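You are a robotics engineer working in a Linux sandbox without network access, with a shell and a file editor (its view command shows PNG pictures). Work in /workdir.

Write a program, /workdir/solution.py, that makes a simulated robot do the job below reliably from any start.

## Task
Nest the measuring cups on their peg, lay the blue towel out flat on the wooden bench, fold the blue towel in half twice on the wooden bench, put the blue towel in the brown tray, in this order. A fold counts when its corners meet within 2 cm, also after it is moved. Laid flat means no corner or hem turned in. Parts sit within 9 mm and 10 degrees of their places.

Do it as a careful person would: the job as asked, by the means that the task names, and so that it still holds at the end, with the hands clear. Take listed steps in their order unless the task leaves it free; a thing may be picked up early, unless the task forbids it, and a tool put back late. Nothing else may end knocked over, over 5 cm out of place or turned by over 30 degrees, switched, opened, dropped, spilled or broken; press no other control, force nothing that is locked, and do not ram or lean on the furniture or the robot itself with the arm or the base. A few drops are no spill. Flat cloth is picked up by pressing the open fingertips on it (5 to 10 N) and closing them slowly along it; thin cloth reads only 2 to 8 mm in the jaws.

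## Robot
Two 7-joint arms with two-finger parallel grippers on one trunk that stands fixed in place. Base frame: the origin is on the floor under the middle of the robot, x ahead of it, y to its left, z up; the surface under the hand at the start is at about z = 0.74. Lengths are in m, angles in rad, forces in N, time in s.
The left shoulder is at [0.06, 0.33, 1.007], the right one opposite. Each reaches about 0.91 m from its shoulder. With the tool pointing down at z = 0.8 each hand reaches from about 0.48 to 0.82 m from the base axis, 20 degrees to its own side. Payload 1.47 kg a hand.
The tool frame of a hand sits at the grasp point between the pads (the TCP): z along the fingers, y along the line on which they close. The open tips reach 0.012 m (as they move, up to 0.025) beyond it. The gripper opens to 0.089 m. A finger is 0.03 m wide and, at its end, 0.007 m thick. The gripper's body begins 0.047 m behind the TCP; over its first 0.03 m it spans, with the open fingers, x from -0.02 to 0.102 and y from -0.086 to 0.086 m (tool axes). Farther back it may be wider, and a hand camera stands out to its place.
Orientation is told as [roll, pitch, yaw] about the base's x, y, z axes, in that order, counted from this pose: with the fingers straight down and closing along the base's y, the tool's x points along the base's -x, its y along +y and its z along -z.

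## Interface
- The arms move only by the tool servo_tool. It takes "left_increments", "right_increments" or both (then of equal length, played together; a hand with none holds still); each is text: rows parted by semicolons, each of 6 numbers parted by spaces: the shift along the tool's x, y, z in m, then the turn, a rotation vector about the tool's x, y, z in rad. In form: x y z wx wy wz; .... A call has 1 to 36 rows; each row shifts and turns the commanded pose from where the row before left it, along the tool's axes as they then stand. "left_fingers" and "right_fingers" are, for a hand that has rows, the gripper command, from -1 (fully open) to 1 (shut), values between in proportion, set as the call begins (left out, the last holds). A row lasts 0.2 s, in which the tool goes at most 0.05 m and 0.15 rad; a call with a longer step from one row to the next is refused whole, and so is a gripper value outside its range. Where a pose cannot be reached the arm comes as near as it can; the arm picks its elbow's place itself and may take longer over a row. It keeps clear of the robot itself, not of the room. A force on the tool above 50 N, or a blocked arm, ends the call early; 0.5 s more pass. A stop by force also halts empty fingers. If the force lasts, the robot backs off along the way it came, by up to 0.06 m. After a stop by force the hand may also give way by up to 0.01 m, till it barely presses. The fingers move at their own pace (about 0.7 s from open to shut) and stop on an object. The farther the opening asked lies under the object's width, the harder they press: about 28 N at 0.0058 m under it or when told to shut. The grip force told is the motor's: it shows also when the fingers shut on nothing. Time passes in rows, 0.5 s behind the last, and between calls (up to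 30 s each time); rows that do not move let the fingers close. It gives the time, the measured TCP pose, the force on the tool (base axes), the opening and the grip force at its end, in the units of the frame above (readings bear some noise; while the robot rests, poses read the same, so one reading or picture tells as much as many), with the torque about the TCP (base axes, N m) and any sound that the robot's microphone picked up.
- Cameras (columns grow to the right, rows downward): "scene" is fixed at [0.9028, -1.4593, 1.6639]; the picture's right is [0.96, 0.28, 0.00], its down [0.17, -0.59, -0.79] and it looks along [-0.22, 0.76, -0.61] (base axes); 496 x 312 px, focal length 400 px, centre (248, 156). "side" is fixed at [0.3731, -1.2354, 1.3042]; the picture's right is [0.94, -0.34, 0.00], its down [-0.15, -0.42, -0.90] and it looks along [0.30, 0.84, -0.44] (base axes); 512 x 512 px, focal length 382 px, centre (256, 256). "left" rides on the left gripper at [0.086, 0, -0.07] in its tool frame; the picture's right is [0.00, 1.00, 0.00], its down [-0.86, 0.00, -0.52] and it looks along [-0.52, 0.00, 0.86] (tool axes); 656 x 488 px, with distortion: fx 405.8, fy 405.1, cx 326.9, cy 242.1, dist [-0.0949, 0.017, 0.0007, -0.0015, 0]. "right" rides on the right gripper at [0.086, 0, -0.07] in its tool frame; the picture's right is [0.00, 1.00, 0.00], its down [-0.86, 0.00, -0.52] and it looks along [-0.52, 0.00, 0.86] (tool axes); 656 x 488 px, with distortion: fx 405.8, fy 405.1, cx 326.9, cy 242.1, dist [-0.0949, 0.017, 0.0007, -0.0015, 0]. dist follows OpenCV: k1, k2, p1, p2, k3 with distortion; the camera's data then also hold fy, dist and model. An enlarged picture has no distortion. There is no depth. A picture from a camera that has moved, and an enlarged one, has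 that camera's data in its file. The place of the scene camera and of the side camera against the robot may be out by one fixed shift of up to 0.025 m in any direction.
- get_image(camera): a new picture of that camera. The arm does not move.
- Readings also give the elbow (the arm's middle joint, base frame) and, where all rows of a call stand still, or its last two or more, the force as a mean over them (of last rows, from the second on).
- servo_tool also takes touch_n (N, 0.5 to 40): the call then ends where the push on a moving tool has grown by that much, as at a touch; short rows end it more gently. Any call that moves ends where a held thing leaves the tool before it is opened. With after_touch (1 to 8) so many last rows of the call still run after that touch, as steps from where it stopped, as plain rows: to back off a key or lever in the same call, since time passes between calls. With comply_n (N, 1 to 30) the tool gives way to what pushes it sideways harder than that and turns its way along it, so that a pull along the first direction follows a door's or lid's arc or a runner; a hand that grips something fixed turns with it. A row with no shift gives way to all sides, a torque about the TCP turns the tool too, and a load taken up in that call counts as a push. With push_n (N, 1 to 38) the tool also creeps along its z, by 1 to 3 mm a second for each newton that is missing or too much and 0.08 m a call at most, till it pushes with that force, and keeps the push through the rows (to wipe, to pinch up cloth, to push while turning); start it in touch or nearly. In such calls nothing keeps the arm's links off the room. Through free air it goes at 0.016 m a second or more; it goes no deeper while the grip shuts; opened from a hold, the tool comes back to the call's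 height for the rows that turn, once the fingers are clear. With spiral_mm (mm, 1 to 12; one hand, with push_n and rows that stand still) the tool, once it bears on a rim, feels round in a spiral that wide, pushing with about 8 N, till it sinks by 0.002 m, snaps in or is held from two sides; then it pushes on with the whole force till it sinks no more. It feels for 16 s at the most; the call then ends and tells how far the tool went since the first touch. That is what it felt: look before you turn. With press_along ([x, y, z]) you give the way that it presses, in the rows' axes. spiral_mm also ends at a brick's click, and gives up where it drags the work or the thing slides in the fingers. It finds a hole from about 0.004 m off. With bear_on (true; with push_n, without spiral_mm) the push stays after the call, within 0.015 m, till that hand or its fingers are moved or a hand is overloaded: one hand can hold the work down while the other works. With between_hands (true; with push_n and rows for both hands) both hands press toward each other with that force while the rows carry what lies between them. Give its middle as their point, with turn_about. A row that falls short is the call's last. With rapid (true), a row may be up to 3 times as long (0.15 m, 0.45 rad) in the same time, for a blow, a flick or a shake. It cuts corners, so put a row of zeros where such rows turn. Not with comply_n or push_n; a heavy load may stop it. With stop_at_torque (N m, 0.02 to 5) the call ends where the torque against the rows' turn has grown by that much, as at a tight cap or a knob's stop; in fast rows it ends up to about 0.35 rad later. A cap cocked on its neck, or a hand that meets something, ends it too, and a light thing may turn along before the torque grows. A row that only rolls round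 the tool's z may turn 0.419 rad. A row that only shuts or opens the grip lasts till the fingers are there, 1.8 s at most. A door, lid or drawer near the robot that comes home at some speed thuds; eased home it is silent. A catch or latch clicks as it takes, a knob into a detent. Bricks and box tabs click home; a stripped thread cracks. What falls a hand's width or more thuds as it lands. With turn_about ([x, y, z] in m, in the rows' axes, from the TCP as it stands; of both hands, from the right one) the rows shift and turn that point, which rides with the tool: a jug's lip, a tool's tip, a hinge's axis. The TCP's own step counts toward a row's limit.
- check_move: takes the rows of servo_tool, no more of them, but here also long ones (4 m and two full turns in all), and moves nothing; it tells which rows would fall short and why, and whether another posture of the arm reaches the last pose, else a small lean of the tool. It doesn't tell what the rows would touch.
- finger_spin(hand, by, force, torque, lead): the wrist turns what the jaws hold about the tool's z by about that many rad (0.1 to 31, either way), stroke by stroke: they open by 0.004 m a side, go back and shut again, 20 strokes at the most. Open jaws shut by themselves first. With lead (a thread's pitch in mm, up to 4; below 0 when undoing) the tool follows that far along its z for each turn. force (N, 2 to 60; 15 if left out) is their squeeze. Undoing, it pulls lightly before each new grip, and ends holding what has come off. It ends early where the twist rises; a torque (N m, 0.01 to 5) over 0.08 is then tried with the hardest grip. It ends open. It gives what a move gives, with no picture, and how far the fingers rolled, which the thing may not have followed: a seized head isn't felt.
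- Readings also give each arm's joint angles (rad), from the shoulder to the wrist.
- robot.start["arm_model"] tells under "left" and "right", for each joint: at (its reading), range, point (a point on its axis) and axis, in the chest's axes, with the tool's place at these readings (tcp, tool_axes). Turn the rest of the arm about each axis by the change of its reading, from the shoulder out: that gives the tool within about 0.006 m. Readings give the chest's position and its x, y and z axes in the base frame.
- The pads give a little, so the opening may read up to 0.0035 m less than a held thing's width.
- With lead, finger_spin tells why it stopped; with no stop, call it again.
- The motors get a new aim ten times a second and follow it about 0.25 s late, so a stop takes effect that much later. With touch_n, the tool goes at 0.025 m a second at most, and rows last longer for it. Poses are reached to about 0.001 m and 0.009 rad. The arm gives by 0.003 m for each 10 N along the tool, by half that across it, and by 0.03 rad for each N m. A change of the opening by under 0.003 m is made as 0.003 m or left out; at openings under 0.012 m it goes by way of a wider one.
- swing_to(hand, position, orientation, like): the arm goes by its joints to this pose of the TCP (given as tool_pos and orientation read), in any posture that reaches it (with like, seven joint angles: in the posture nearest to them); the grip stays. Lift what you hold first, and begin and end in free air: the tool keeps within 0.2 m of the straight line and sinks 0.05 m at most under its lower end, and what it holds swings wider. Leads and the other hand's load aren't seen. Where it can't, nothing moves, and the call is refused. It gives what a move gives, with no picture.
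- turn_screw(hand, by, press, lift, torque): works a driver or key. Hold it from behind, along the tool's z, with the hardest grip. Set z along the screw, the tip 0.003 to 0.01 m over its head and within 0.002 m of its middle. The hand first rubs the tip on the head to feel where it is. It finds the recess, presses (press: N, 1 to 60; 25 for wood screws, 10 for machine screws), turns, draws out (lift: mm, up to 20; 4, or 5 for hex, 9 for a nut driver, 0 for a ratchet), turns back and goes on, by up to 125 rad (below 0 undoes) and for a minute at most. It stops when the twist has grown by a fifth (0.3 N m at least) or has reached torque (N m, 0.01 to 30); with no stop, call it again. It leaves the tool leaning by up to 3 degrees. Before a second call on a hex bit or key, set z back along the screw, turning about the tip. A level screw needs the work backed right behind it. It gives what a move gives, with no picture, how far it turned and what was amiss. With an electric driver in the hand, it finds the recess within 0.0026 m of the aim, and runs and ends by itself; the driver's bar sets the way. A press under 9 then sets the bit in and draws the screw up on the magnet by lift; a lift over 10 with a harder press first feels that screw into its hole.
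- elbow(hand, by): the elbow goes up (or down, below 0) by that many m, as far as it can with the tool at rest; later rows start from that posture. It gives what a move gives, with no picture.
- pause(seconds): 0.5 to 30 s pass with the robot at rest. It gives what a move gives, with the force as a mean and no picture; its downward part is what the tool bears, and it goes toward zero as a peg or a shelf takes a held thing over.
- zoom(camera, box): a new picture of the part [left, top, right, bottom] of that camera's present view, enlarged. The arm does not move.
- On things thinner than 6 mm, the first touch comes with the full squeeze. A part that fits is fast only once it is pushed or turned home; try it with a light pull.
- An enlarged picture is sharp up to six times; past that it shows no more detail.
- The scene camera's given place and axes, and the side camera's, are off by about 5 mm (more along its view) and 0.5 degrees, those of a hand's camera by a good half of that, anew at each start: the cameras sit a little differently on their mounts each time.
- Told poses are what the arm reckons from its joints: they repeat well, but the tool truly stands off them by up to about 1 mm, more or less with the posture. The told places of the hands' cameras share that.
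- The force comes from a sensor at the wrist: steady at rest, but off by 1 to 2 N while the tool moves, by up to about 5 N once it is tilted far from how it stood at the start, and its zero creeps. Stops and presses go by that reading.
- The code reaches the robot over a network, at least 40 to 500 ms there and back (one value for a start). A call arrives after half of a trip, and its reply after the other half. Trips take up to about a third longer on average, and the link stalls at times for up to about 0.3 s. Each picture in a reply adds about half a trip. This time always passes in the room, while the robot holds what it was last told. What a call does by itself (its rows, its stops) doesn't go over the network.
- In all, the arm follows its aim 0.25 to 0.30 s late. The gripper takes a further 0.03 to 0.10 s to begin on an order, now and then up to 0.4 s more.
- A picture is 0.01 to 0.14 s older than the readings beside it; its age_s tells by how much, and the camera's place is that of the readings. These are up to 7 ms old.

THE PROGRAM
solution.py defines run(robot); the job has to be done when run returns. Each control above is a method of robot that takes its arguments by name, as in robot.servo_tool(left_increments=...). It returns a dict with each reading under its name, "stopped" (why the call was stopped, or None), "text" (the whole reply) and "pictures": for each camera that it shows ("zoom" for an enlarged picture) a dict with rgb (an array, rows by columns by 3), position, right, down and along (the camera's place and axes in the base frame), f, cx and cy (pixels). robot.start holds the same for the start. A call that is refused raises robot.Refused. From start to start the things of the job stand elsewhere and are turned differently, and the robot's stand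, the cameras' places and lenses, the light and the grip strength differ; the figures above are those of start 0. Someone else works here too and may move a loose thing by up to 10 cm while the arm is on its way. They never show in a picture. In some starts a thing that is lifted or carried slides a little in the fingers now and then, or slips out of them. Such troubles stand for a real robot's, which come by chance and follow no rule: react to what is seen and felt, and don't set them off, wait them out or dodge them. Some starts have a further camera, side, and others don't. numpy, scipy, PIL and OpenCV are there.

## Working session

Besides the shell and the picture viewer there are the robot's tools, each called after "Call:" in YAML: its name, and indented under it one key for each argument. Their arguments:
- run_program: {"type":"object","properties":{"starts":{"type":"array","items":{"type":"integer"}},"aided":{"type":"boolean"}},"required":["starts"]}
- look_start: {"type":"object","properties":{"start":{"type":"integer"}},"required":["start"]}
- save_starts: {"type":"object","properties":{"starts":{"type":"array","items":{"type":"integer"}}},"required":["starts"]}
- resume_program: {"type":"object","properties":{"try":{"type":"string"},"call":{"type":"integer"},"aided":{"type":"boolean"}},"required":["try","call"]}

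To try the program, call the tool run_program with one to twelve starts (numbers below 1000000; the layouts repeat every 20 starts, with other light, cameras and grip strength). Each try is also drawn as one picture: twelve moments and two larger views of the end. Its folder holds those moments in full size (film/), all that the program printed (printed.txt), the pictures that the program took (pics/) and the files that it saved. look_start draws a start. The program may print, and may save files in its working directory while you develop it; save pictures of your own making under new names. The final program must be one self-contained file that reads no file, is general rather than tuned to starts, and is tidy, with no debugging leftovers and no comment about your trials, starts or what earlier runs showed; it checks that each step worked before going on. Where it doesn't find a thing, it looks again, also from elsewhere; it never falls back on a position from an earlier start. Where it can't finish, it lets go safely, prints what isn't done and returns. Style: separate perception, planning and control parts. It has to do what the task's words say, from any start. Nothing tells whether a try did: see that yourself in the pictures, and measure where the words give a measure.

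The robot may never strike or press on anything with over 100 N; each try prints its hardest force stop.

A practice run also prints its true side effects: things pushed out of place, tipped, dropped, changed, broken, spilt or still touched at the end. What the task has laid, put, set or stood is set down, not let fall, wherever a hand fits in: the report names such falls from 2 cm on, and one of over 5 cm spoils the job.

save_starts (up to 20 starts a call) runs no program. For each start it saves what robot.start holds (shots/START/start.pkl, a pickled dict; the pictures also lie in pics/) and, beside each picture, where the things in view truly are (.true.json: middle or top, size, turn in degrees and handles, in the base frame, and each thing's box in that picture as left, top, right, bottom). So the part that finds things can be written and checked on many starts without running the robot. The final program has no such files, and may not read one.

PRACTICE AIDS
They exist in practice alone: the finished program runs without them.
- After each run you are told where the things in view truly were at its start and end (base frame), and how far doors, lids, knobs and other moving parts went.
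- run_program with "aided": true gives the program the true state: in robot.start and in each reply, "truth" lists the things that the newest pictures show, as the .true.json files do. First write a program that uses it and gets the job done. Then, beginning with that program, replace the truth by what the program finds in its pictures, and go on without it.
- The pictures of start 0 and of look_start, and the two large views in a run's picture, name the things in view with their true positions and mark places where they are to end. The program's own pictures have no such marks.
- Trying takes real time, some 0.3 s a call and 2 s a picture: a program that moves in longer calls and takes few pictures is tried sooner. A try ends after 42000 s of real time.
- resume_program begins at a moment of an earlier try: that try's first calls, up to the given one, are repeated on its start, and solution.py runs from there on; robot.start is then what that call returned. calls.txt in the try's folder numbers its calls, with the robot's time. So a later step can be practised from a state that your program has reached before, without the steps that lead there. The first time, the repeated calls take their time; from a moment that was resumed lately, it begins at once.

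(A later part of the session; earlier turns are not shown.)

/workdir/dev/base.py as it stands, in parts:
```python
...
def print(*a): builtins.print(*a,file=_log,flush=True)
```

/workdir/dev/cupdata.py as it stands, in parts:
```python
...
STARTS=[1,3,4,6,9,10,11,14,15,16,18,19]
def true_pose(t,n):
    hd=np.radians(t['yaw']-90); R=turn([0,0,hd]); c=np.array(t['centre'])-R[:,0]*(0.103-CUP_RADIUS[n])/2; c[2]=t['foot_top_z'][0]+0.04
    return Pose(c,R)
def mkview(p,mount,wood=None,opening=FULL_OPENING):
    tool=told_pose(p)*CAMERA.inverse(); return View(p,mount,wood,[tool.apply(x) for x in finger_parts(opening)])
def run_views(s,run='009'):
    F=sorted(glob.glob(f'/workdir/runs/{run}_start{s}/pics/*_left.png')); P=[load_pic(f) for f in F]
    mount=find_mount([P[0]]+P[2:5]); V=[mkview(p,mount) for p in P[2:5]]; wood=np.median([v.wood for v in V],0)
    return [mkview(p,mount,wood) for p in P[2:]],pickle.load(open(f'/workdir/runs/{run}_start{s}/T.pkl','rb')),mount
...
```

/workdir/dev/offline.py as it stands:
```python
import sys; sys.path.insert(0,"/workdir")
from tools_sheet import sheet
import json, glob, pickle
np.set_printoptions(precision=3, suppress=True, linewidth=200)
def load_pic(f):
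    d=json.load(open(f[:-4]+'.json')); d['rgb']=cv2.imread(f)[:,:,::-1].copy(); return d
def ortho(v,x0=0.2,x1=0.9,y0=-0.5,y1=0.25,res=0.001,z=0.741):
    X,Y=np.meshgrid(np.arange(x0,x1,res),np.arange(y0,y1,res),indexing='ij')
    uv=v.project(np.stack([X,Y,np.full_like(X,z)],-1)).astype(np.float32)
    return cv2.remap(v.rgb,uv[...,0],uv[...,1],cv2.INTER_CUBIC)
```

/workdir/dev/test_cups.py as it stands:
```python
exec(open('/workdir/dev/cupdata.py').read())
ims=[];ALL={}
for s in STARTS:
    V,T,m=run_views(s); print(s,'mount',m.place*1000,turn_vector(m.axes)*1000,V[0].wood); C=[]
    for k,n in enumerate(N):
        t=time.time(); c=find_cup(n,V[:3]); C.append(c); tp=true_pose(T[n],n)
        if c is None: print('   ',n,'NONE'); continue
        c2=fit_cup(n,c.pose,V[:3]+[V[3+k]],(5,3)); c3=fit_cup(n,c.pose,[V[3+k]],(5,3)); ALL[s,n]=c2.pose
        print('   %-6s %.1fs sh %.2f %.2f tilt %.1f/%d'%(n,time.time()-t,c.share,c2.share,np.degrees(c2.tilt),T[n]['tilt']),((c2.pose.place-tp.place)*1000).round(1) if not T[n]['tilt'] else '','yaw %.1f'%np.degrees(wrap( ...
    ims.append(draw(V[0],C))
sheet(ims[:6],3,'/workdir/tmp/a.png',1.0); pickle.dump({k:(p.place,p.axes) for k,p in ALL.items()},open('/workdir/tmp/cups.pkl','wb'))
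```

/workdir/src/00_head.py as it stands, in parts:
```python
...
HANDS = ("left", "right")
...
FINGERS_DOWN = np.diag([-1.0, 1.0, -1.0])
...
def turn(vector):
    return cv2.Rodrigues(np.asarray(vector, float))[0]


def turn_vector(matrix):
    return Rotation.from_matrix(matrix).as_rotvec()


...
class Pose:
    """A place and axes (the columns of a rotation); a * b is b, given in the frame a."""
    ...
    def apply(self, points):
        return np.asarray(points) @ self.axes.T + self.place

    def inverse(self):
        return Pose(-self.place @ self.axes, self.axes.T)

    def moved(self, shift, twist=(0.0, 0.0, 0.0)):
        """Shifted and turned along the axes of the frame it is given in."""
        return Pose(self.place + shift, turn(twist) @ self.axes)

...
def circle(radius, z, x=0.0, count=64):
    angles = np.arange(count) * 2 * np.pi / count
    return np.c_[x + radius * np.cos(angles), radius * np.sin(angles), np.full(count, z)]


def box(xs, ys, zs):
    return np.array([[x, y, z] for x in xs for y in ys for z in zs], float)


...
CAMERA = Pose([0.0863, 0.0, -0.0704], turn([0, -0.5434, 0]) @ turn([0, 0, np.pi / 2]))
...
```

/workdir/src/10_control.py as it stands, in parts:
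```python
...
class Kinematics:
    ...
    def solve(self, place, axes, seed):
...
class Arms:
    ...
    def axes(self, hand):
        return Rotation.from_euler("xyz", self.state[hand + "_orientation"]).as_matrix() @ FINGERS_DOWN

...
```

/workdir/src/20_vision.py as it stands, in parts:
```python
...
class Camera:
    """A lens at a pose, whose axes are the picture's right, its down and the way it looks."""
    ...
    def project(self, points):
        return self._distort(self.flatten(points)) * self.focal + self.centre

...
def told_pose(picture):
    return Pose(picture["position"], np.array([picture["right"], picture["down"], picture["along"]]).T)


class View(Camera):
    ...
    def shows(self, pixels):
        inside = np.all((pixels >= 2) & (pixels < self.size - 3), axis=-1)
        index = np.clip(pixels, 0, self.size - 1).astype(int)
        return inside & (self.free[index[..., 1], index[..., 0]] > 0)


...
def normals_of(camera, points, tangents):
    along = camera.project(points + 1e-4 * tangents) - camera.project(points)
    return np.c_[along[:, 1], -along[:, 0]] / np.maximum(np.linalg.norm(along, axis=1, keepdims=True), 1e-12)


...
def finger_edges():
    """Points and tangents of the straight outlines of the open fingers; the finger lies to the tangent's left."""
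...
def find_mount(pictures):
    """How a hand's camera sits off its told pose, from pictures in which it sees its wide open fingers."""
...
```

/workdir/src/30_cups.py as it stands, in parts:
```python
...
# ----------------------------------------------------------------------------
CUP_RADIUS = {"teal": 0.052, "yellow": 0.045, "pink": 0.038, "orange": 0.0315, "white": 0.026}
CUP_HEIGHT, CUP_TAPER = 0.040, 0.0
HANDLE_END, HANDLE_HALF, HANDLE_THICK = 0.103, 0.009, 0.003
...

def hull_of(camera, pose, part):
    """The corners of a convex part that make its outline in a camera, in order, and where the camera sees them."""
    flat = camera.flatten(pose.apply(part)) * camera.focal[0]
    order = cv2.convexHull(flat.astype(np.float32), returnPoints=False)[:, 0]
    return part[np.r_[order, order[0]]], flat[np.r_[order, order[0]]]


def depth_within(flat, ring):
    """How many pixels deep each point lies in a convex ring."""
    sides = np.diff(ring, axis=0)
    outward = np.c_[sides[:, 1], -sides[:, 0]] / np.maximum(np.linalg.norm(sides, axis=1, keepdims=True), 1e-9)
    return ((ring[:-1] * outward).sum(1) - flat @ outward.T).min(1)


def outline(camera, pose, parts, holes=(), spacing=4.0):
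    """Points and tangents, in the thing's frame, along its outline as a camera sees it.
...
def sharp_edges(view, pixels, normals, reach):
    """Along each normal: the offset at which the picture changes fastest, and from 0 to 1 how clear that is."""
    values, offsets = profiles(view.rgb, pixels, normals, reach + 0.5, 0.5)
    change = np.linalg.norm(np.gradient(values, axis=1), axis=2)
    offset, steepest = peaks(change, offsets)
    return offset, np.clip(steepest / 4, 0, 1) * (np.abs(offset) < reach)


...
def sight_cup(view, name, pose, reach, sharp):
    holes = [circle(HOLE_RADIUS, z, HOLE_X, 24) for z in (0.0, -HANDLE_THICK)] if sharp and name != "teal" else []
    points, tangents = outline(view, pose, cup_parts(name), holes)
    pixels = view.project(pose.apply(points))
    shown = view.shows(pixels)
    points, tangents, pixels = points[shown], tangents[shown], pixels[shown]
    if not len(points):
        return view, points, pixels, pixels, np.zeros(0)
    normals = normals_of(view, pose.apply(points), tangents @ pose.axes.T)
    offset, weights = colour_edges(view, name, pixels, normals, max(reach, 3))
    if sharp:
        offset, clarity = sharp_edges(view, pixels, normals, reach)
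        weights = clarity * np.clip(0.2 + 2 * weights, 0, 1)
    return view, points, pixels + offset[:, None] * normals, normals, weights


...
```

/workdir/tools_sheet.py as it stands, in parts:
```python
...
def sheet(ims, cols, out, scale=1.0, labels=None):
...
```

View /workdir/tmp/a.png

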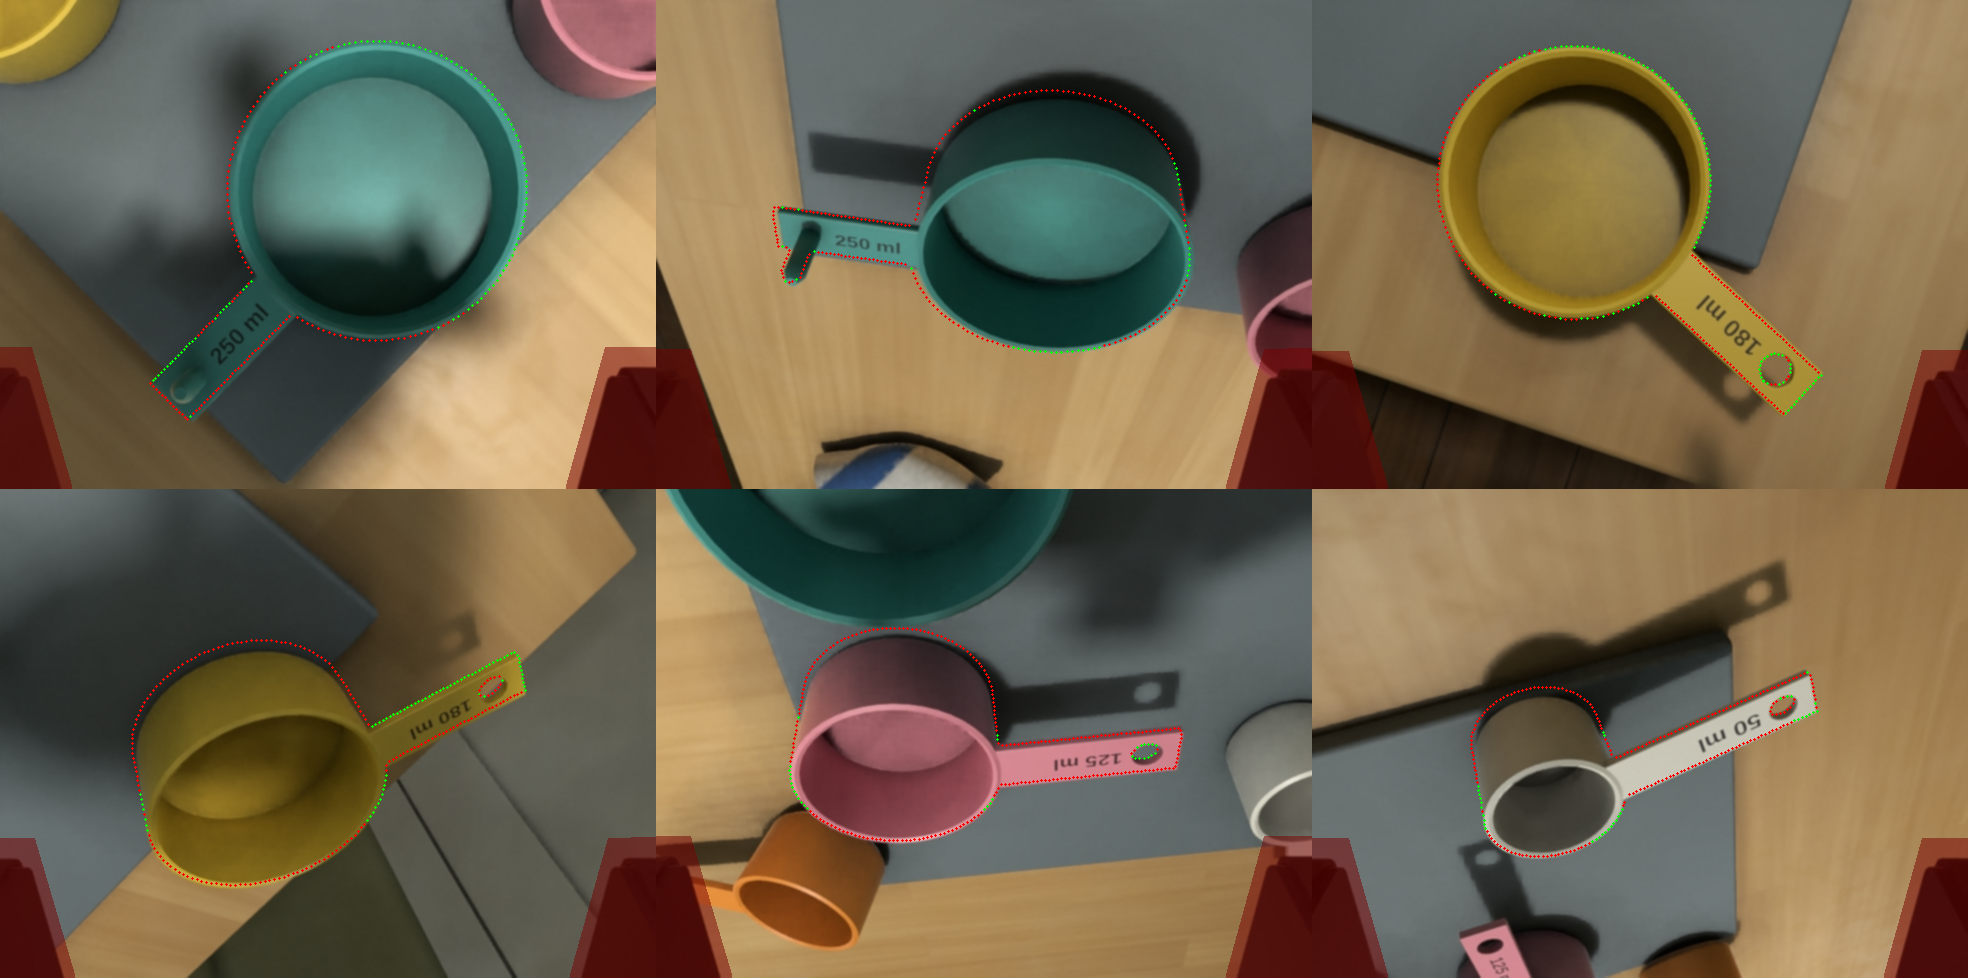

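```bash
cd /workdir; cat > dev/fit_dims.py <<'E'
exec(open('/workdir/dev/cupdata.py').read())
from scipy.optimize import least_squares
items=[]
for s in (0,9):
    F=sorted(glob.glob(f'/workdir/runs/008_start{s}/pics/*_left.png')); P=[load_pic(f) for f in F]; mount=find_mount(P); wood=mkview(P[2],mount).wood
    Z=[mkview(load_pic(f),mount,wood) for f in sorted(glob.glob(f'/workdir/runs/008_start{s}/pics/*_zoom.png'))]
    T=pickle.load(open(f'/workdir/runs/008_start{s}/T.pkl','rb'))
    for k,n in enumerate(N):
        if not T[n]['tilt']:
            for v in Z[2*k:2*k+2]: items.append([n,true_pose(T[n],n),v,np.zeros(3)])
names='teal yellow pink orange white taper fillet rimf end half thick top holex holer pegr pegh pegc'.split()
d0=np.array([52,45,38,31.5,26,0.5,4,0.5,103,10,3,0,91,6,3.5,24,4.0])
def parts(n,d):
    D=dict(zip(names,d/1000)); r=D[n]; f=D['fillet']; rb=r-D['taper']; q=D['rimf']
    body=np.concatenate([circle(r-q,0),circle(r,-q),circle(rb,-0.04+f),circle(rb-0.293*f,-0.04+0.293*f),circle(rb-f,-0.04)])
    P=[body,box((r-0.002,D['end']),(-D['half'],D['half']),(D['top'],D['top']-D['thick']))]
    if n=='teal': return P+[np.r_[circle(D['pegr'],0,D['holex'],16),circle(D['pegr'],D['pegh']-D['pegc'],D['holex'],16),circle(0.0012,D['pegh'],D['holex'],8)]],[]
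    return P,[circle(D['holer'],z,D['holex'],24) for z in (D['top'],D['top']-D['thick'])]
d=d0.copy()
for it,reach in enumerate((4,3,2,2)):
    obs=[]
    for n,p,v,sh in items:
        pose=p.moved(sh/1000); P,Hh=parts(n,d); pts,tan=outline(v,pose,P,Hh,3); px=v.project(pose.apply(pts)); ok=v.shows(px); pts,tan,px=pts[ok],tan[ok],px[ok]
        nr=normals_of(v,pose.apply(pts),tan@pose.axes.T); o,w=sharp_edges(v,px,nr,reach); e=px+o[:,None]*nr; keep=w>0.4
        obs.append(((e-v.centre)/v.focal*v.focal[0])[keep])
    def res1(i,d,sh):
        n,p,v,_=items[i]; pose=p.moved(sh/1000); P,Hh=parts(n,d); r=np.max([depth_within(obs[i],hull_of(v,pose,x)[1]) for x in P],0)
        if Hh: r=np.minimum(r,-np.min([depth_within(obs[i],hull_of(v,pose,x)[1]) for x in Hh],0))
        return np.r_[r/0.5,sh/0.5]
    for _ in range(3):
        K=len(d); H=np.eye(K+3*len(items))*0; H[:K,:K]=np.eye(K)*0.2; b=np.zeros(len(H)); b[:K]=0.2*(d-d0); RR=[]
        for i,itx in enumerate(items):
            r=res1(i,d,itx[3]); J=np.zeros((len(r),len(H)))
            for k in range(K):
                if k<5 and names[k]!=itx[0]: continue
                J[:,k]=(res1(i,d+0.05*np.eye(K)[k],itx[3])-r)/0.05
            for k in range(3): J[:,K+3*i+k]=(res1(i,d,itx[3]+0.05*np.eye(3)[k])-r)/0.05
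            w=1/(1+r**2); w[-3:]=4; H+=(J.T*w)@J; b+=J.T@(w*r); RR+=list(r[:-3])
        st=-np.linalg.solve(H,b); d=d+st[:K]
        for i,itx in enumerate(items): itx[3]=itx[3]+st[K+3*i:K+3*i+3]
    print(np.median(np.abs(RR))*0.5,dict(zip(names,d.round(2).tolist())))
print(np.array([x[3] for x in items]).round(1).T)
E
python3 dev/fit_dims.py
```

```text
0.5900525640051058 {'teal': 51.81, 'yellow': 44.85, 'pink': 38.05, 'orange': 31.41, 'white': 25.77, 'taper': 1.04, 'fillet': 3.61, 'rimf': 0.66, 'end': 103.13, 'half': 9.88, 'thick': 3.36, 'top': 0.09, 'holex': 91.56, 'holer': 6.0, 'pegr': 3.88, 'pegh': 24.0, 'pegc': 4.36}
0.4290392046523266 {'teal': 51.77, 'yellow': 44.83, 'pink': 38.09, 'orange': 31.39, 'white': 25.63, 'taper': 1.09, 'fillet': 3.63, 'rimf': 0.46, 'end': 103.36, 'half': 9.89, 'thick': 3.52, 'top': -0.45, 'holex': 91.85, 'holer': 5.99, 'pegr': 3.93, 'pegh': 24.04, 'pegc': 4.45}
0.342348776172555 {'teal': 51.84, 'yellow': 44.84, 'pink': 38.1, 'orange': 31.38, 'white': 25.63, 'taper': 1.04, 'fillet': 3.73, 'rimf': 0.45, 'end': 103.48, 'half': 9.9, 'thick': 3.53, 'top': -0.69, 'holex': 91.96, 'holer': 5.96, 'pegr': 3.93, 'pegh': 24.16, 'pegc': 4.41}
0.33213826413880554 {'teal': 51.86, 'yellow': 44.84, 'pink': 38.11, 'orange': 31.38, 'white': 25.63, 'taper': 1.02, 'fillet': 3.87, 'rimf': 0.47, 'end': 103.51, 'half': 9.89, 'thick': 3.54, 'top': -0.77, 'holex': 91.96, 'holer': 5.94, 'pegr': 3.96, 'pegh': 24.32, 'pegc': 4.5}
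[[ 0.6  1.8 -0.   1.  -1.2  0.5 -1.7 -0.7  0.6  0.7  1.   0.3  0.1 -0.3 -0.5 -0.7]
 [-0.3 -0.4 -0.1  0.4 -0.4  0.  -0.4 -0.6  0.3  0.9 -0.6 -0.2 -1.1 -0.2 -0.5 -0.2]
 [-0.7  0.3 -0.4  1.2 -0.2  0.6 -0.   0.4  0.4 -0.8  0.3 -0.1  0.3 -0.1  0.8 -0.2]]
```

```bash
cd /workdir; python3 - <<'E'
p='/workdir/src/30_cups.py'; s=open(p).read()
i=s.index('CUP_RADIUS ='); j=s.index('def hull_of')
s=s[:i]+'''CUP_RADIUS = {"teal": 0.0519, "yellow": 0.0449, "pink": 0.0381, "orange": 0.0314, "white": 0.0257}
CUP_HEIGHT = 0.040
HANDLE_END, HANDLE_HALF, HANDLE_TOP, HANDLE_UNDER = 0.1035, 0.0099, -0.0004, -0.004
HOLE_X, HOLE_RADIUS = 0.092, 0.006
PEG_RADIUS, PEG_HEIGHT = 0.004, 0.024


@lru_cache(maxsize=None)
def cup_parts(name):
    """The convex parts of a cup, each as its corner points: body, handle and, on the biggest, the peg."""
    wall = [(0.0005, 0.0), (0.0, -0.0005), (0.001, -0.036), (0.0022, -0.0388), (0.005, -CUP_HEIGHT)]
    parts = [np.concatenate([circle(CUP_RADIUS[name] - inset, z) for inset, z in wall]),
             box((CUP_RADIUS[name] - 0.002, HANDLE_END), (-HANDLE_HALF, HANDLE_HALF), (HANDLE_TOP, HANDLE_UNDER))]
    if name == "teal":
        peg = [(PEG_RADIUS, 0.0), (PEG_RADIUS, PEG_HEIGHT - 0.0043), (0.0012, PEG_HEIGHT)]
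        parts.append(np.concatenate([circle(radius, z, HOLE_X, 12) for radius, z in peg]))
    return parts


'''+s[j:]
s=s.replace("for z in (0.0, -HANDLE_THICK)]","for z in (HANDLE_TOP, HANDLE_UNDER)]")
open(p,'w').write(s)
E
sed -i 's/(0.103-CUP_RADIUS/(0.1035-CUP_RADIUS/' dev/cupdata.py;  python3 dev/test_cups.py
```

```text
1 mount [-1.727  1.223  4.983] [-9.67  -3.371  4.102] [ 0.16  -0.364]
   teal   0.3s sh 0.60 0.46 tilt 3.7/0 [1.2 0.5 0.4] yaw 0.8 single [-1.3 -1.  -0.8] 4.0
   yellow 0.3s sh 0.58 0.63 tilt 14.1/13  yaw -1.2 single [ 0.2 -0.7 -1.7] 3.0
   pink   0.3s sh 0.65 0.65 tilt 2.4/0 [-0.3 -1.  -0.2] yaw 0.1 single [ 0.   0.2 -0.5] 1.6
   orange 0.4s sh 0.69 0.74 tilt 1.3/0 [-0.8 -2.5  0.4] yaw 0.1 single [-0.2 -0.2 -1. ] 1.3
   white  0.4s sh 0.82 0.61 tilt 0.8/0 [-0.2 -1.4  1.3] yaw 0.1 single [-0.3  0.4 -1.7] 0.7
3 mount [-0.016  0.448 -4.443] [ 4.905  0.431 -6.561] [ 0.159 -0.414]
   teal   0.3s sh 0.53 0.61 tilt 1.1/0 [-0.5 -0.5 -1.3] yaw -0.0 single [-0.   0.   1.3] 1.6
   yellow 0.3s sh 0.67 0.64 tilt 14.5/14  yaw -1.1 single [ 0.  -0.4  0.1] 0.6
   pink   0.3s sh 0.63 0.66 tilt 0.1/0 [-0.7 -1.5  0.3] yaw 0.1 single [ 0.1 -0.   0.2] 1.1
   orange 0.4s sh 0.73 0.76 tilt 18.7/20  yaw -2.1 single [ 1.  -0.5  4.5] 2.3
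   white  0.6s sh 0.70 0.80 tilt 0.2/0 [-0.3  0.4 -0.5] yaw 0.0 single [ 0.3 -0.1  1.3] 1.2
4 mount [-0.683  0.865  1.442] [-6.978 -3.089  0.966] [ 0.225 -0.463]
   teal   0.2s sh 0.51 0.52 tilt 0.9/0 [-1.2  0.  -0.7] yaw 0.4 single [ 0.1 -0.7 -0.9] 1.2
   yellow 0.2s sh 0.60 0.42 tilt 1.8/0 [ 0.4 -0.2  2.8] yaw -0.7 single [-1.8 -0.7 -2.8] 1.9
   pink   0.3s sh 0.58 0.67 tilt 1.2/0 [-0.5  0.7 -0.5] yaw -0.1 single [-0.   0.  -1.1] 0.6
   orange 0.4s sh 0.58 0.52 tilt 15.5/19  yaw 1.4 single [ 0.6 -1.4 -1.8] 4.0
   white  0.5s sh 0.64 0.68 tilt 1.9/0 [-1.5 -1.1  1.1] yaw 0.3 single [-0.2 -0.5 -1.6] 1.7
6 mount [-0.827 -1.05   0.929] [ 3.013  2.18  -0.982] [ 0.268 -0.437]
   teal   0.3s sh 0.65 0.68 tilt 1.8/0 [ 1.  -0.9 -2.1] yaw -0.3 single [0.  0.1 0.8] 0.7
   yellow 0.3s sh 0.73 0.70 tilt 16.4/17  yaw -2.7 single [-0.2  0.4  2.3] 1.7
   pink   0.2s sh 0.78 0.80 tilt 0.8/0 [ 0.7 -0.8 -0.5] yaw -0.4 single [-0.1  0.1  0.2] 0.4
   orange 0.3s sh 0.68 0.65 tilt 15.8/16  yaw 0.9 single [ 0.1 -0.1  0.5] 0.3
   white  0.3s sh 0.83 0.89 tilt 0.3/0 [ 0.3 -0.3 -0.2] yaw -0.1 single [ 0.  -0.   0.3] 0.0
9 mount [ 1.609 -2.229 -4.1  ] [ 6.261  2.655 -0.169] [ 0.175 -0.385]
   teal   0.3s sh 0.59 0.57 tilt 0.7/0 [ 1.3  0.7 -1.2] yaw -0.0 single [0.1 0.  0.2] 0.7
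   yellow 0.3s sh 0.78 0.66 tilt 2.7/0 [ 0.8  0.3 -5.3] yaw 0.7 single [ 0.1 -0.4  5.7] 3.3
   pink   0.3s sh 0.67 0.65 tilt 0.5/0 [-0.3 -0.7 -0.2] yaw 0.3 single [-0.  -0.1  0.3] 0.2
   orange 0.4s sh 0.71 0.65 tilt 0.8/0 [-0.3 -0.2 -2.8] yaw -0.1 single [-0.5  0.1  2.2] 1.6
   white  0.3s sh 0.83 0.81 tilt 90.2/88  yaw 77.4 single [-0.6 -0.9  3.1] 1.8
10 mount [-0.223  2.415  1.897] [-9.716 -1.286  0.531] [ 0.159 -0.329]
   teal   0.3s sh 0.56 0.57 tilt 1.1/0 [-0.5 -0.5 -1.3] yaw 0.3 single [-0.  -0.1 -1.4] 1.2
   yellow 0.3s sh 0.67 0.53 tilt 4.7/0 [ 1.7 -0.2  1.4] yaw 1.1 single [-0.5 -2.2 -2.2] 5.0
   pink   0.3s sh 0.76 0.72 tilt 1.7/0 [-0.1 -0.9 -2.3] yaw -0.2 single [ 0.   0.  -0.4] 0.8
   orange 0.4s sh 0.70 0.70 tilt 20.1/21  yaw 3.3 single [ 0.1  0.1 -0.8] 1.2
   white  0.3s sh 0.81 0.74 tilt 1.2/0 [-0.8  0.1 -0.6] yaw -0.3 single [ 0.1  0.2 -0.4] 1.8
11 mount [ 1.31  -0.827 -7.032] [6.737 1.936 2.032] [ 0.204 -0.414]
   teal   0.3s sh 0.65 0.70 tilt 0.6/0 [-1.   0.5 -3.8] yaw -0.4 single [-0.1  0.  -0.1] 0.5
   yellow 0.1s sh 0.81 0.79 tilt 0.6/0 [-2.1 -0.8 -2.9] yaw 0.1 single [-0.1 -0.1  0. ] 0.3
   pink   0.3s sh 0.74 0.71 tilt 1.7/0 [-0.6  0.  -2.5] yaw -0.1 single [-0.3 -0.5 -0.6] 0.9
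   orange 0.4s sh 0.67 0.78 tilt 18.7/19  yaw -2.2 single [ 0.1 -0.1  0.5] 0.3
   white  0.3s sh 0.91 0.84 tilt 0.3/0 [-1.9 -0.5 -2.5] yaw 0.4 single [-0.8  0.4 -0.8] 0.9
14 mount [ 1.177 -0.453 -5.235] [ 6.114  2.631 -4.99 ] [ 0.084 -0.34 ]
   teal   0.3s sh 0.67 0.56 tilt 3.0/0 [ 0.4 -1.  -0.4] yaw 0.4 single [ 0.3  0.3 -0.3] 2.6
   yellow 0.3s sh 0.77 0.57 tilt 2.5/0 [ 1.2 -0.2 -4.3] yaw 0.4 single [ 0.5 -0.4  3.7] 2.6
   pink   0.3s sh 0.63 0.60 tilt 0.6/0 [ 0.3 -1.3 -1.5] yaw -0.0 single [-0.2  0.2  1.4] 0.7
   orange 0.4s sh 0.69 0.59 tilt 15.6/16  yaw 0.1 single [ 0.2 -0.   1.9] 5.0
   white  0.6s sh 0.79 0.69 tilt 1.0/0 [-0.3 -0.6 -1.1] yaw 0.0 single [ 0.2 -0.   1.1] 1.9
15 mount [0.042 1.834 6.237] [-9.139  1.696 -1.47 ] [ 0.175 -0.385]
    teal NONE
    yellow NONE
    pink NONE
    orange NONE
   white  0.5s sh 0.54 0.41 tilt 1.2/0 [-1.2 -1.  17. ] yaw 0.4 single [ -0.1  -1.5 -16.1] 0.9
16 mount [-3.994 -1.188 -4.829] [ 0.507 -4.016 -0.93 ] [ 0.192 -0.415]
   teal   0.3s sh 0.54 0.44 tilt 162.1/0 [ -5.2   2.9 -33.4] yaw 2.5 single [-0.1 -4.7 -1. ] 9.1
   yellow 0.3s sh 0.54 0.55 tilt 14.4/14  yaw -1.2 single [ 0.  -1.5  0.8] 1.7
    pink NONE
   orange 0.4s sh 0.61 0.57 tilt 0.2/0 [-0.6 -1.2  0.5] yaw -0.4 single [-0.1  0.  -0.3] 0.7
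   white  0.6s sh 0.59 0.59 tilt 6.3/0 [-0.9 -0.2  1. ] yaw 0.2 single [ 0.2 -0.5 -0.6] 6.0
18 mount [ 1.688  0.072 -0.581] [0.412 9.526 0.807] [ 0.233 -0.429]
    teal NONE
    yellow NONE
   pink   0.3s sh 0.64 0.63 tilt 1.6/0 [-0.3 -0.  -0.1] yaw 0.2 single [ 0.1  0.1 -0.3] 1.9
   orange 0.4s sh 0.59 0.57 tilt 0.8/0 [-1.7 -0.8  1.7] yaw 0.5 single [-0.1  0.2 -0.9] 1.3
   white  0.6s sh 0.76 0.49 tilt 5.1/0 [-0.5 -1.   6.7] yaw -0.3 single [ 0.2 -0.1 -5.4] 5.4
19 mount [-0.496  0.473  2.925] [-7.142 -0.543 -1.605] [ 0.176 -0.387]
   teal   0.3s sh 0.57 0.53 tilt 1.1/0 [ 0.   1.  -0.2] yaw 0.1 single [-0.  -0.  -0.8] 0.4
    yellow NONE
   pink   0.2s sh 0.58 0.61 tilt 3.0/0 [0.3 0.7 0.7] yaw 0.3 single [ 0.1  0.  -1.3] 2.9
   orange 0.4s sh 0.57 0.54 tilt 1.2/0 [ 0.5  0.1 -0.4] yaw -0.9 single [-0.  -0.2 -0.4] 1.1
   white  0.6s sh 0.59 0.60 tilt 2.7/0 [-0.  -1.6  5.6] yaw 0.3 single [ 0.  -0.6 -5.6] 2.9
```

```bash
cd /workdir; cat > dev/test_mount.py <<'E'
exec(open('/workdir/dev/cupdata.py').read())
from scipy.optimize import least_squares
import copy
D=[]
for s in STARTS:
    V,T,m=run_views(s); F=sorted(glob.glob(f'/workdir/runs/009_start{s}/pics/*_left.png')); P=[load_pic(f) for f in F]
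    m1=find_mount([P[0]]); m2=find_mount(P[5:])
    told=[told_pose(p) for p in P[2:]]; flat=[n for n in N if not T[n]['tilt']]; x=np.r_[m.place,turn_vector(m.axes),np.zeros(3*len(flat)),np.zeros(3*len(V))]; x0=x.copy()
    def setup(x):
        for i,(v,t) in enumerate(zip(V,told)): v.pose=(t*Pose(x[:3],turn(x[3:6]))).moved(x[6+3*len(flat)+3*i:][:3])
        return [true_pose(T[n],n).moved([*x[6+3*k:8+3*k],0],[0,0,x[8+3*k]]) for k,n in enumerate(flat)]
    for reach,sharp in ((8,False),(4,False),(2,True),(1.5,True)):
        ps=setup(x); S=[(k,sight_cup(v,n,ps[k],reach,sharp)) for k,n in enumerate(flat) for v in V]
        def res(x):
            ps=setup(x); return np.concatenate([((v.project(ps[k].apply(p))-e)*n).sum(1)*np.sqrt(w)/(0.5 if sharp else 2) for k,(v,p,e,n,w) in S]+[x[6+3*len(flat):]/0.0005])
        for _ in range(2):
            r=res(x); J=np.array([(res(x+1e-6*e)-r)/1e-6 for e in np.eye(len(x))]).T; w=0.1/(1+r**2); w[-3*len(V):]=1
            x=x-np.linalg.solve((J.T*w)@J+np.eye(len(x))*1e3,J.T@(w*r))
    f=lambda m:(np.r_[m.place,turn_vector(m.axes)]*1000).round(1)
    mb=Pose(x[:3],turn(x[3:6])); tip=CAMERA.inverse().apply([0,0,0.02])
    print(s,'bundle',f(mb),'fing',f(m)-f(mb),'start',f(m1)-f(mb),'close',f(m2)-f(mb),'tip',((m.apply(tip)-mb.apply(tip))@CAMERA.axes.T*1000).round(1),'med %.2f'%(np.median(np.abs(r[r!=0]))*0.5),'viewshift',(x[6+3*len(flat):].std()*1000).round(2))
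    D.append(np.r_[f(m2)-f(mb),(m2.apply(tip)-mb.apply(tip))@CAMERA.axes.T*1000])
print(np.median(D,0),np.std(D,0))
E
python3 dev/test_mount.py
```

```text
1 bundle [-1.8  1.5  4.1 -5.8 -1.5  2.8] fing [ 0.1 -0.3  0.9 -3.9 -1.9  1.3] start [ 0.  -0.3  0.8 -3.6 -1.2  1. ] close [ 0.1 -0.3  0.9 -4.1 -1.7  1.4] tip [-0.6 -0.2  0.6] med 0.21 viewshift 0.16
3 bundle [ 0.7 -0.5 -4.6  0.8 -1.9 -5.9] fing [-0.7  0.9  0.2  4.1  2.3 -0.7] start [-0.8  0.9  0.2  4.   3.4 -0.6] close [-0.7  1.   0.1  5.   1.9 -0.5] tip [-0.5 -0.4 -0. ] med 0.22 viewshift 0.24
4 bundle [-0.7  1.5 -0.  -2.2 -2.8  2. ] fing [ 0.  -0.6  1.4 -4.8 -0.3 -1. ] start [-0.1 -0.5  1.4 -3.6  1.2 -1.4] close [-0.1 -0.7  1.4 -5.3  0.4 -1.2] tip [-0.6  0.   1.2] med 0.22 viewshift 0.19
6 bundle [-1.  -2.1 -0.  -1.5  3.6 -1.9] fing [ 0.2  1.1  0.9  4.5 -1.4  0.9] start [ 0.1  1.2  0.9  5.8 -1.1  1. ] close [ 0.2  1.   1.   3.8 -2.   1.3] tip [-1.  -0.   0.7] med 0.20 viewshift 0.13
9 bundle [ 1.6 -2.8 -4.4  1.8  1.2  1.5] fing [ 0.   0.6  0.3  4.5  1.5 -1.7] start [ 0.1  0.6  0.3  4.2  1.1 -1.3] close [ 0.1  0.5  0.3  4.   0.6 -1.3] tip [-0.2  0.2  0.3] med 0.22 viewshift 0.15
10 bundle [-0.6  6.8  1.2  1.3 -0.7 -0.1] fing [  0.4  -4.4   0.7 -11.   -0.6   0.6] start [ 0.  -4.1  0.6 -7.3  2.  -0.9] close [ 0.5 -4.2  0.7 -8.9 -1.1  0.6] tip [2.4 0.3 1.9] med 0.22 viewshift 0.17
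11 bundle [  0.9  -0.6 -10.6   3.8   3.4   1.4] fing [ 0.4 -0.2  3.6  2.9 -1.5  0.6] start [ 0.3 -0.3  3.6  1.9 -0.7  0.4] close [ 0.5 -0.3  3.6  2.6 -2.1  0.5] tip [-1.4  0.2  3.4] med 0.22 viewshift 0.17
14 bundle [ 1.8 -1.3 -5.8 -0.   1.3 -6.3] fing [-0.6  0.8  0.6  6.1  1.3  1.3] start [-0.8  0.9  0.6  6.2  2.9  1.4] close [-0.6  0.8  0.6  6.   1.2  1.2] tip [-0.4 -0.5  0.6] med 0.19 viewshift 0.13
15 bundle [ 0.   2.6  5.4  4.3  1.5 -3. ] fing [  0.   -0.8   0.8 -13.4   0.2   1.5] start [ 0.7  0.9 -1.2 -4.   4.9 18.4] close [  0.1  -0.7   0.9 -13.3  -0.5   1.5] tip [-1. -0. -0.] med 0.21 viewshift 0.16
16 bundle [-5.  -1.3 -5.2  0.   1.9 -1.4] fing [ 1.   0.1  0.4  0.5 -5.9  0.5] start [ 0.8  0.2  0.3  1.  -4.6  0.3] close [ 0.6 -0.1  0.4 -0.8 -3.3  0.1] tip [-0.3  0.3  0.3] med 0.23 viewshift 0.2
18 bundle [ 1.5 -0.  -0.7  3.8  6.5  0.8] fing [ 0.2  0.1  0.1 -3.4  3.   0. ] start [ 0.3  0.1  0.1 -3.   2.2  0. ] close [ 0.2  0.2  0.  -2.1  2.9 -0.3] tip [-0.5  0.5 -0.2] med 0.22 viewshift 0.19
19 bundle [-1.   0.3  2.  -2.5  0.7 -1.7] fing [ 0.5  0.2  0.9 -4.6 -1.2  0.1] start [ 0.4  0.3  0.8 -2.8 -0.2  0. ] close [ 0.6  0.2  0.9 -4.1 -1.9  0.3] tip [-1.   0.3  0.3] med 0.21 viewshift 0.17
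[ 0.15   0.05   0.8   -1.45  -0.8    0.4   -0.539  0.105  0.448] [0.409 1.33  0.901 5.748 1.794 0.933 0.919 0.29  0.974]
```

```bash
cd /workdir; cat > dev/test_mount2.py <<'E'
exec(open('/workdir/dev/cupdata.py').read())
ims=[]
for s,b in ((10,[-0.6,6.8,1.2,1.3,-0.7,-0.1]),(11,[0.9,-0.6,-10.6,3.8,3.4,1.4]),(15,[0,2.6,5.4,4.3,1.5,-3])):
    F=sorted(glob.glob(f'/workdir/runs/009_start{s}/pics/*_left.png')); P=[load_pic(f) for f in F]; m=find_mount(P[5:]); b=np.array(b)/1000
    im=np.mean([p['rgb'] for p in P[5:]],0)[...,::-1]; im=(255*(im/255)**0.6).astype(np.uint8); im=cv2.resize(im,None,fx=3,fy=3,interpolation=cv2.INTER_CUBIC)
    for mm,col in ((m,(0,255,0)),(Pose(b[:3],turn(b[3:])),(0,0,255))):
        for q in Camera(P[0],CAMERA*mm).project(finger_edges()[0]): cv2.circle(im,tuple(((q+0.5)*3).astype(int)),2,col,-1)
    ims.append(im[880:]); print(P[0]['f'],P[0]['cx'],P[0]['cy'],P[0]['dist'])
sheet(ims,1,'/workdir/tmp/a.png',0.8)
E
rm -f tmp/a.png; python3 dev/test_mount2.py
```

```text
405.8 326.9 242.1 [-0.0949, 0.017, 0.0007, -0.0015, 0]
405.8 326.9 242.1 [-0.0949, 0.017, 0.0007, -0.0015, 0]
405.8 326.9 242.1 [-0.0949, 0.017, 0.0007, -0.0015, 0]
```

View /workdir/tmp/a.png

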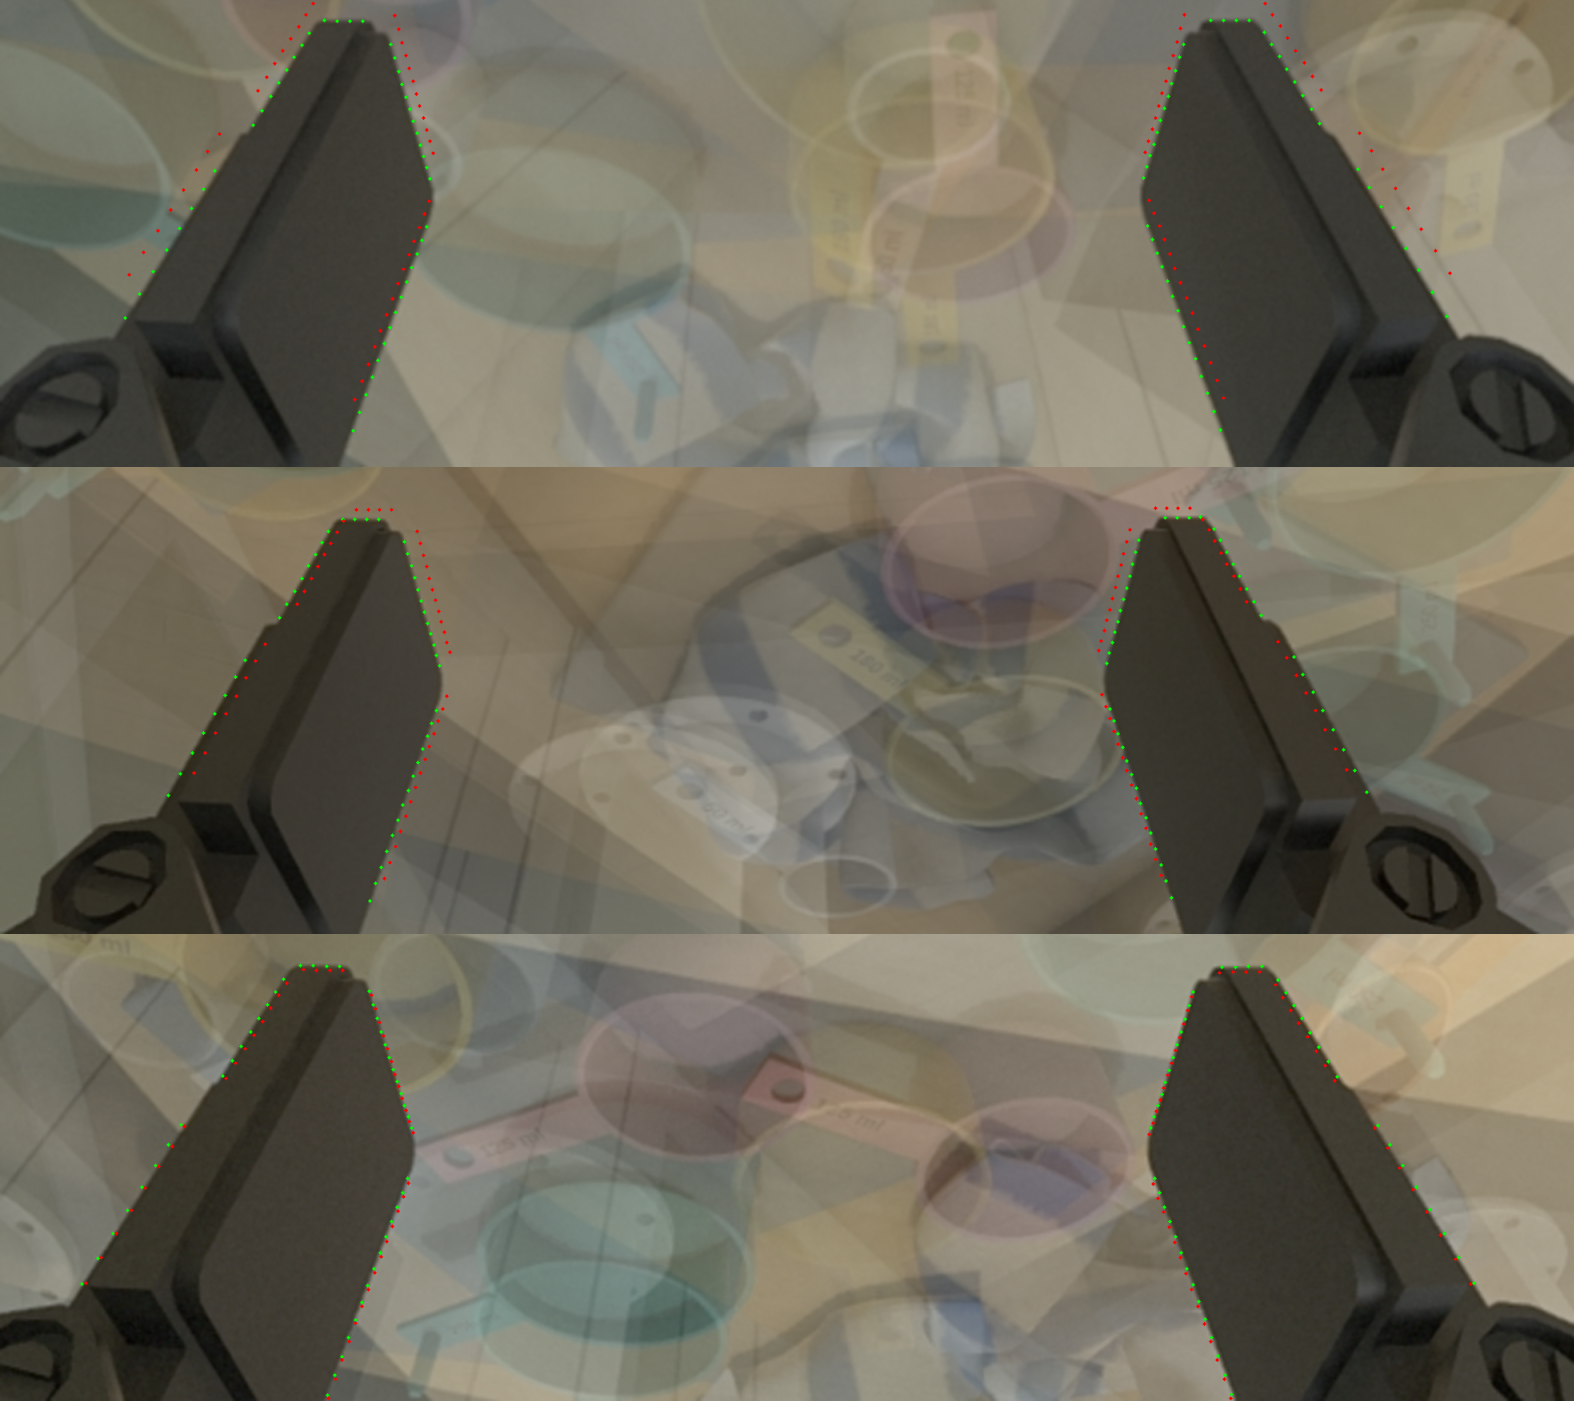

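```bash
cd /workdir; python3 - <<'E'
exec(open('/workdir/dev/cupdata.py').read())
for s in range(20):
    st=pickle.load(open(f'/workdir/shots/{s}/start.pkl','rb')); o=[]
    for h in HANDS:
        tool=Pose(st[h+'_tool_pos'],Rotation.from_euler('xyz',st[h+'_orientation']).as_matrix()@FINGERS_DOWN); d=CAMERA.inverse()*tool.inverse()*told_pose(st['pictures'][h])
        o+=[(np.r_[d.place,turn_vector(d.axes)]*1000).round(1),st['pictures'][h]['f']]
    print(s,*o)
E
grep -h "servo" runs/009_start10/log.txt | cut -c1-110 | sed -n 2,5p; cat runs/009_start10/pics/009_left.json
```

```text
0 [-0.2 -0.7  0.3 -0.   1.2  0.9] 405.8 [-0.2  0.1 -0.8 -0.9  1.  -0.4] 405.8
1 [-0.8 -0.3 -0.   0.5 -1.9 -0.5] 405.8 [-0.4  0.2 -0.7  0.  -0.6  0.4] 405.8
2 [-0.3 -0.1  0.6  0.3 -0.1 -0.7] 405.8 [-0.3  0.9 -0.3  0.6 -0.5 -2.2] 405.8
3 [ 0.6  0.1  0.4 -0.7 -0.7  1.3] 405.8 [ 0.1  0.6 -0.4 -1.3  0.3  0.8] 405.8
4 [-0.3 -0.5  0.3 -0.9 -0.  -1.7] 405.8 [-0.2  0.4 -1.  -1.4 -0.7 -0.1] 405.8
5 [-0.1 -0.4  0.5  0.3 -0.4  1.4] 405.8 [-0.2  0.  -1.   0.1  0.3  1. ] 405.8
6 [ 0.1  0.1  0.4 -0.5 -0.9 -1.5] 405.8 [ 0.2  0.8 -0.3 -0.2 -1.9 -0.5] 405.8
7 [ 0.8  0.1  0.3  0.  -0.9  0.5] 405.8 [ 0.6  0.4 -1.2  0.3  1.   0.5] 405.8
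8 [ 0.1 -0.7  0.3  0.4 -0.4 -0.4] 405.8 [-0.1  0.1  0.7 -0.4 -1.8 -0.1] 405.8
9 [ 0.5 -0.3  0.3 -0.7  0.8  0.4] 405.8 [ 0.  -0.1 -0.6  0.8  1.7 -1.2] 405.8
10 [ 0.  -4.1  0.4 -0.6  0.1 -0.4] 405.8 [-0.3 -0.2 -0.8  0.  -0.3 -0. ] 405.8
11 [ 0.4  0.   3.4  0.2  0.9 -0.6] 405.8 [ 0.5  0.4 -0.3 -0.1 -0.3  0.8] 405.8
12 [-0.2 -0.5  0.5 -0.2  0.7 -0.9] 405.8 [-0.1  0.3 -0.7  0.7  1.5 -0.9] 405.8
13 [ 0.3 -0.3  0.3  1.9  1.8 -0.5] 405.8 [ 0.2 -0.2 -0.6  0.6  0.8 -0.1] 405.8
14 [ 0.   0.4  0.5  0.4 -1.6 -2.4] 405.8 [ 0.3  0.6 -0.6  0.1 -1.6 -1.4] 405.8
15 [ 0.4 -0.7  0.4  0.1  0.5  0.4] 405.8 [-0.   0.1 -1.1  0.6 -0.3  0.8] 405.8
16 [-0.3 -0.8  0.5  0.1 -0.2 -1.7] 405.8 [-0.3  0.6 -0.8  0.4  0.1 -0.7] 405.8
17 [ 0.3  0.2  0.5 -0.3  1.3 -0.3] 405.8 [ 0.5  0.4 -0.5  0.2  0.2 -0.4] 405.8
18 [-0.2  0.3  0.8 -0.  -0.3 -1.4] 405.8 [-0.3  0.9 -0.5  0.4  0.6 -1. ] 405.8
19 [ 0.2 -0.   0.6 -0.   1.4  1.6] 405.8 [ 0.4  0.7 -0.3  0.2  1.1  1.7] 405.8
#4 t=10.1 w=2 servo[12]  l [0.424 0.194 1.167] [-0.   -0.    1.43] F[ 0.4  0.2 -0.4] op0.0887/0 q[ 0.4 -0.2 -0
#6 t=13.9 w=2 servo[12]  l [0.385 0.295 1.175] [0.   0.37 3.04] F[ 0.4 -0.2  0.2] op0.0887/0 q[ 0.  -0.8  0.1 
#8 t=17.8 w=2 servo[12]  l [0.445 0.386 1.168] [ 0.    0.   -1.65] F[ 0.2 -0.3 -0.1] op0.0887/0 q[-0.4 -0.3  0
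#10 t=23.5 w=4 servo[21]  l [0.348 0.189 0.943] [0.  0.  1.8] F[-0.3  0.4 -0.1] op0.0887/0 q[ 0.3 -0.5  0.1  2
{"position": [0.443, 0.2889, 1.2705], "right": [-0.1057, -0.9944, 0.0018], "down": [-0.9789, 0.1043, 0.1758], "along": [-0.1749, 0.0168, -0.9845], "f": 405.8, "cx": 326.9, "cy": 242.1, "fy": 405.1, "dist": [-0.0949, 0.017, 0.0007, -0.0015, 0], "model": "radial", "age_s": 0.042}
```

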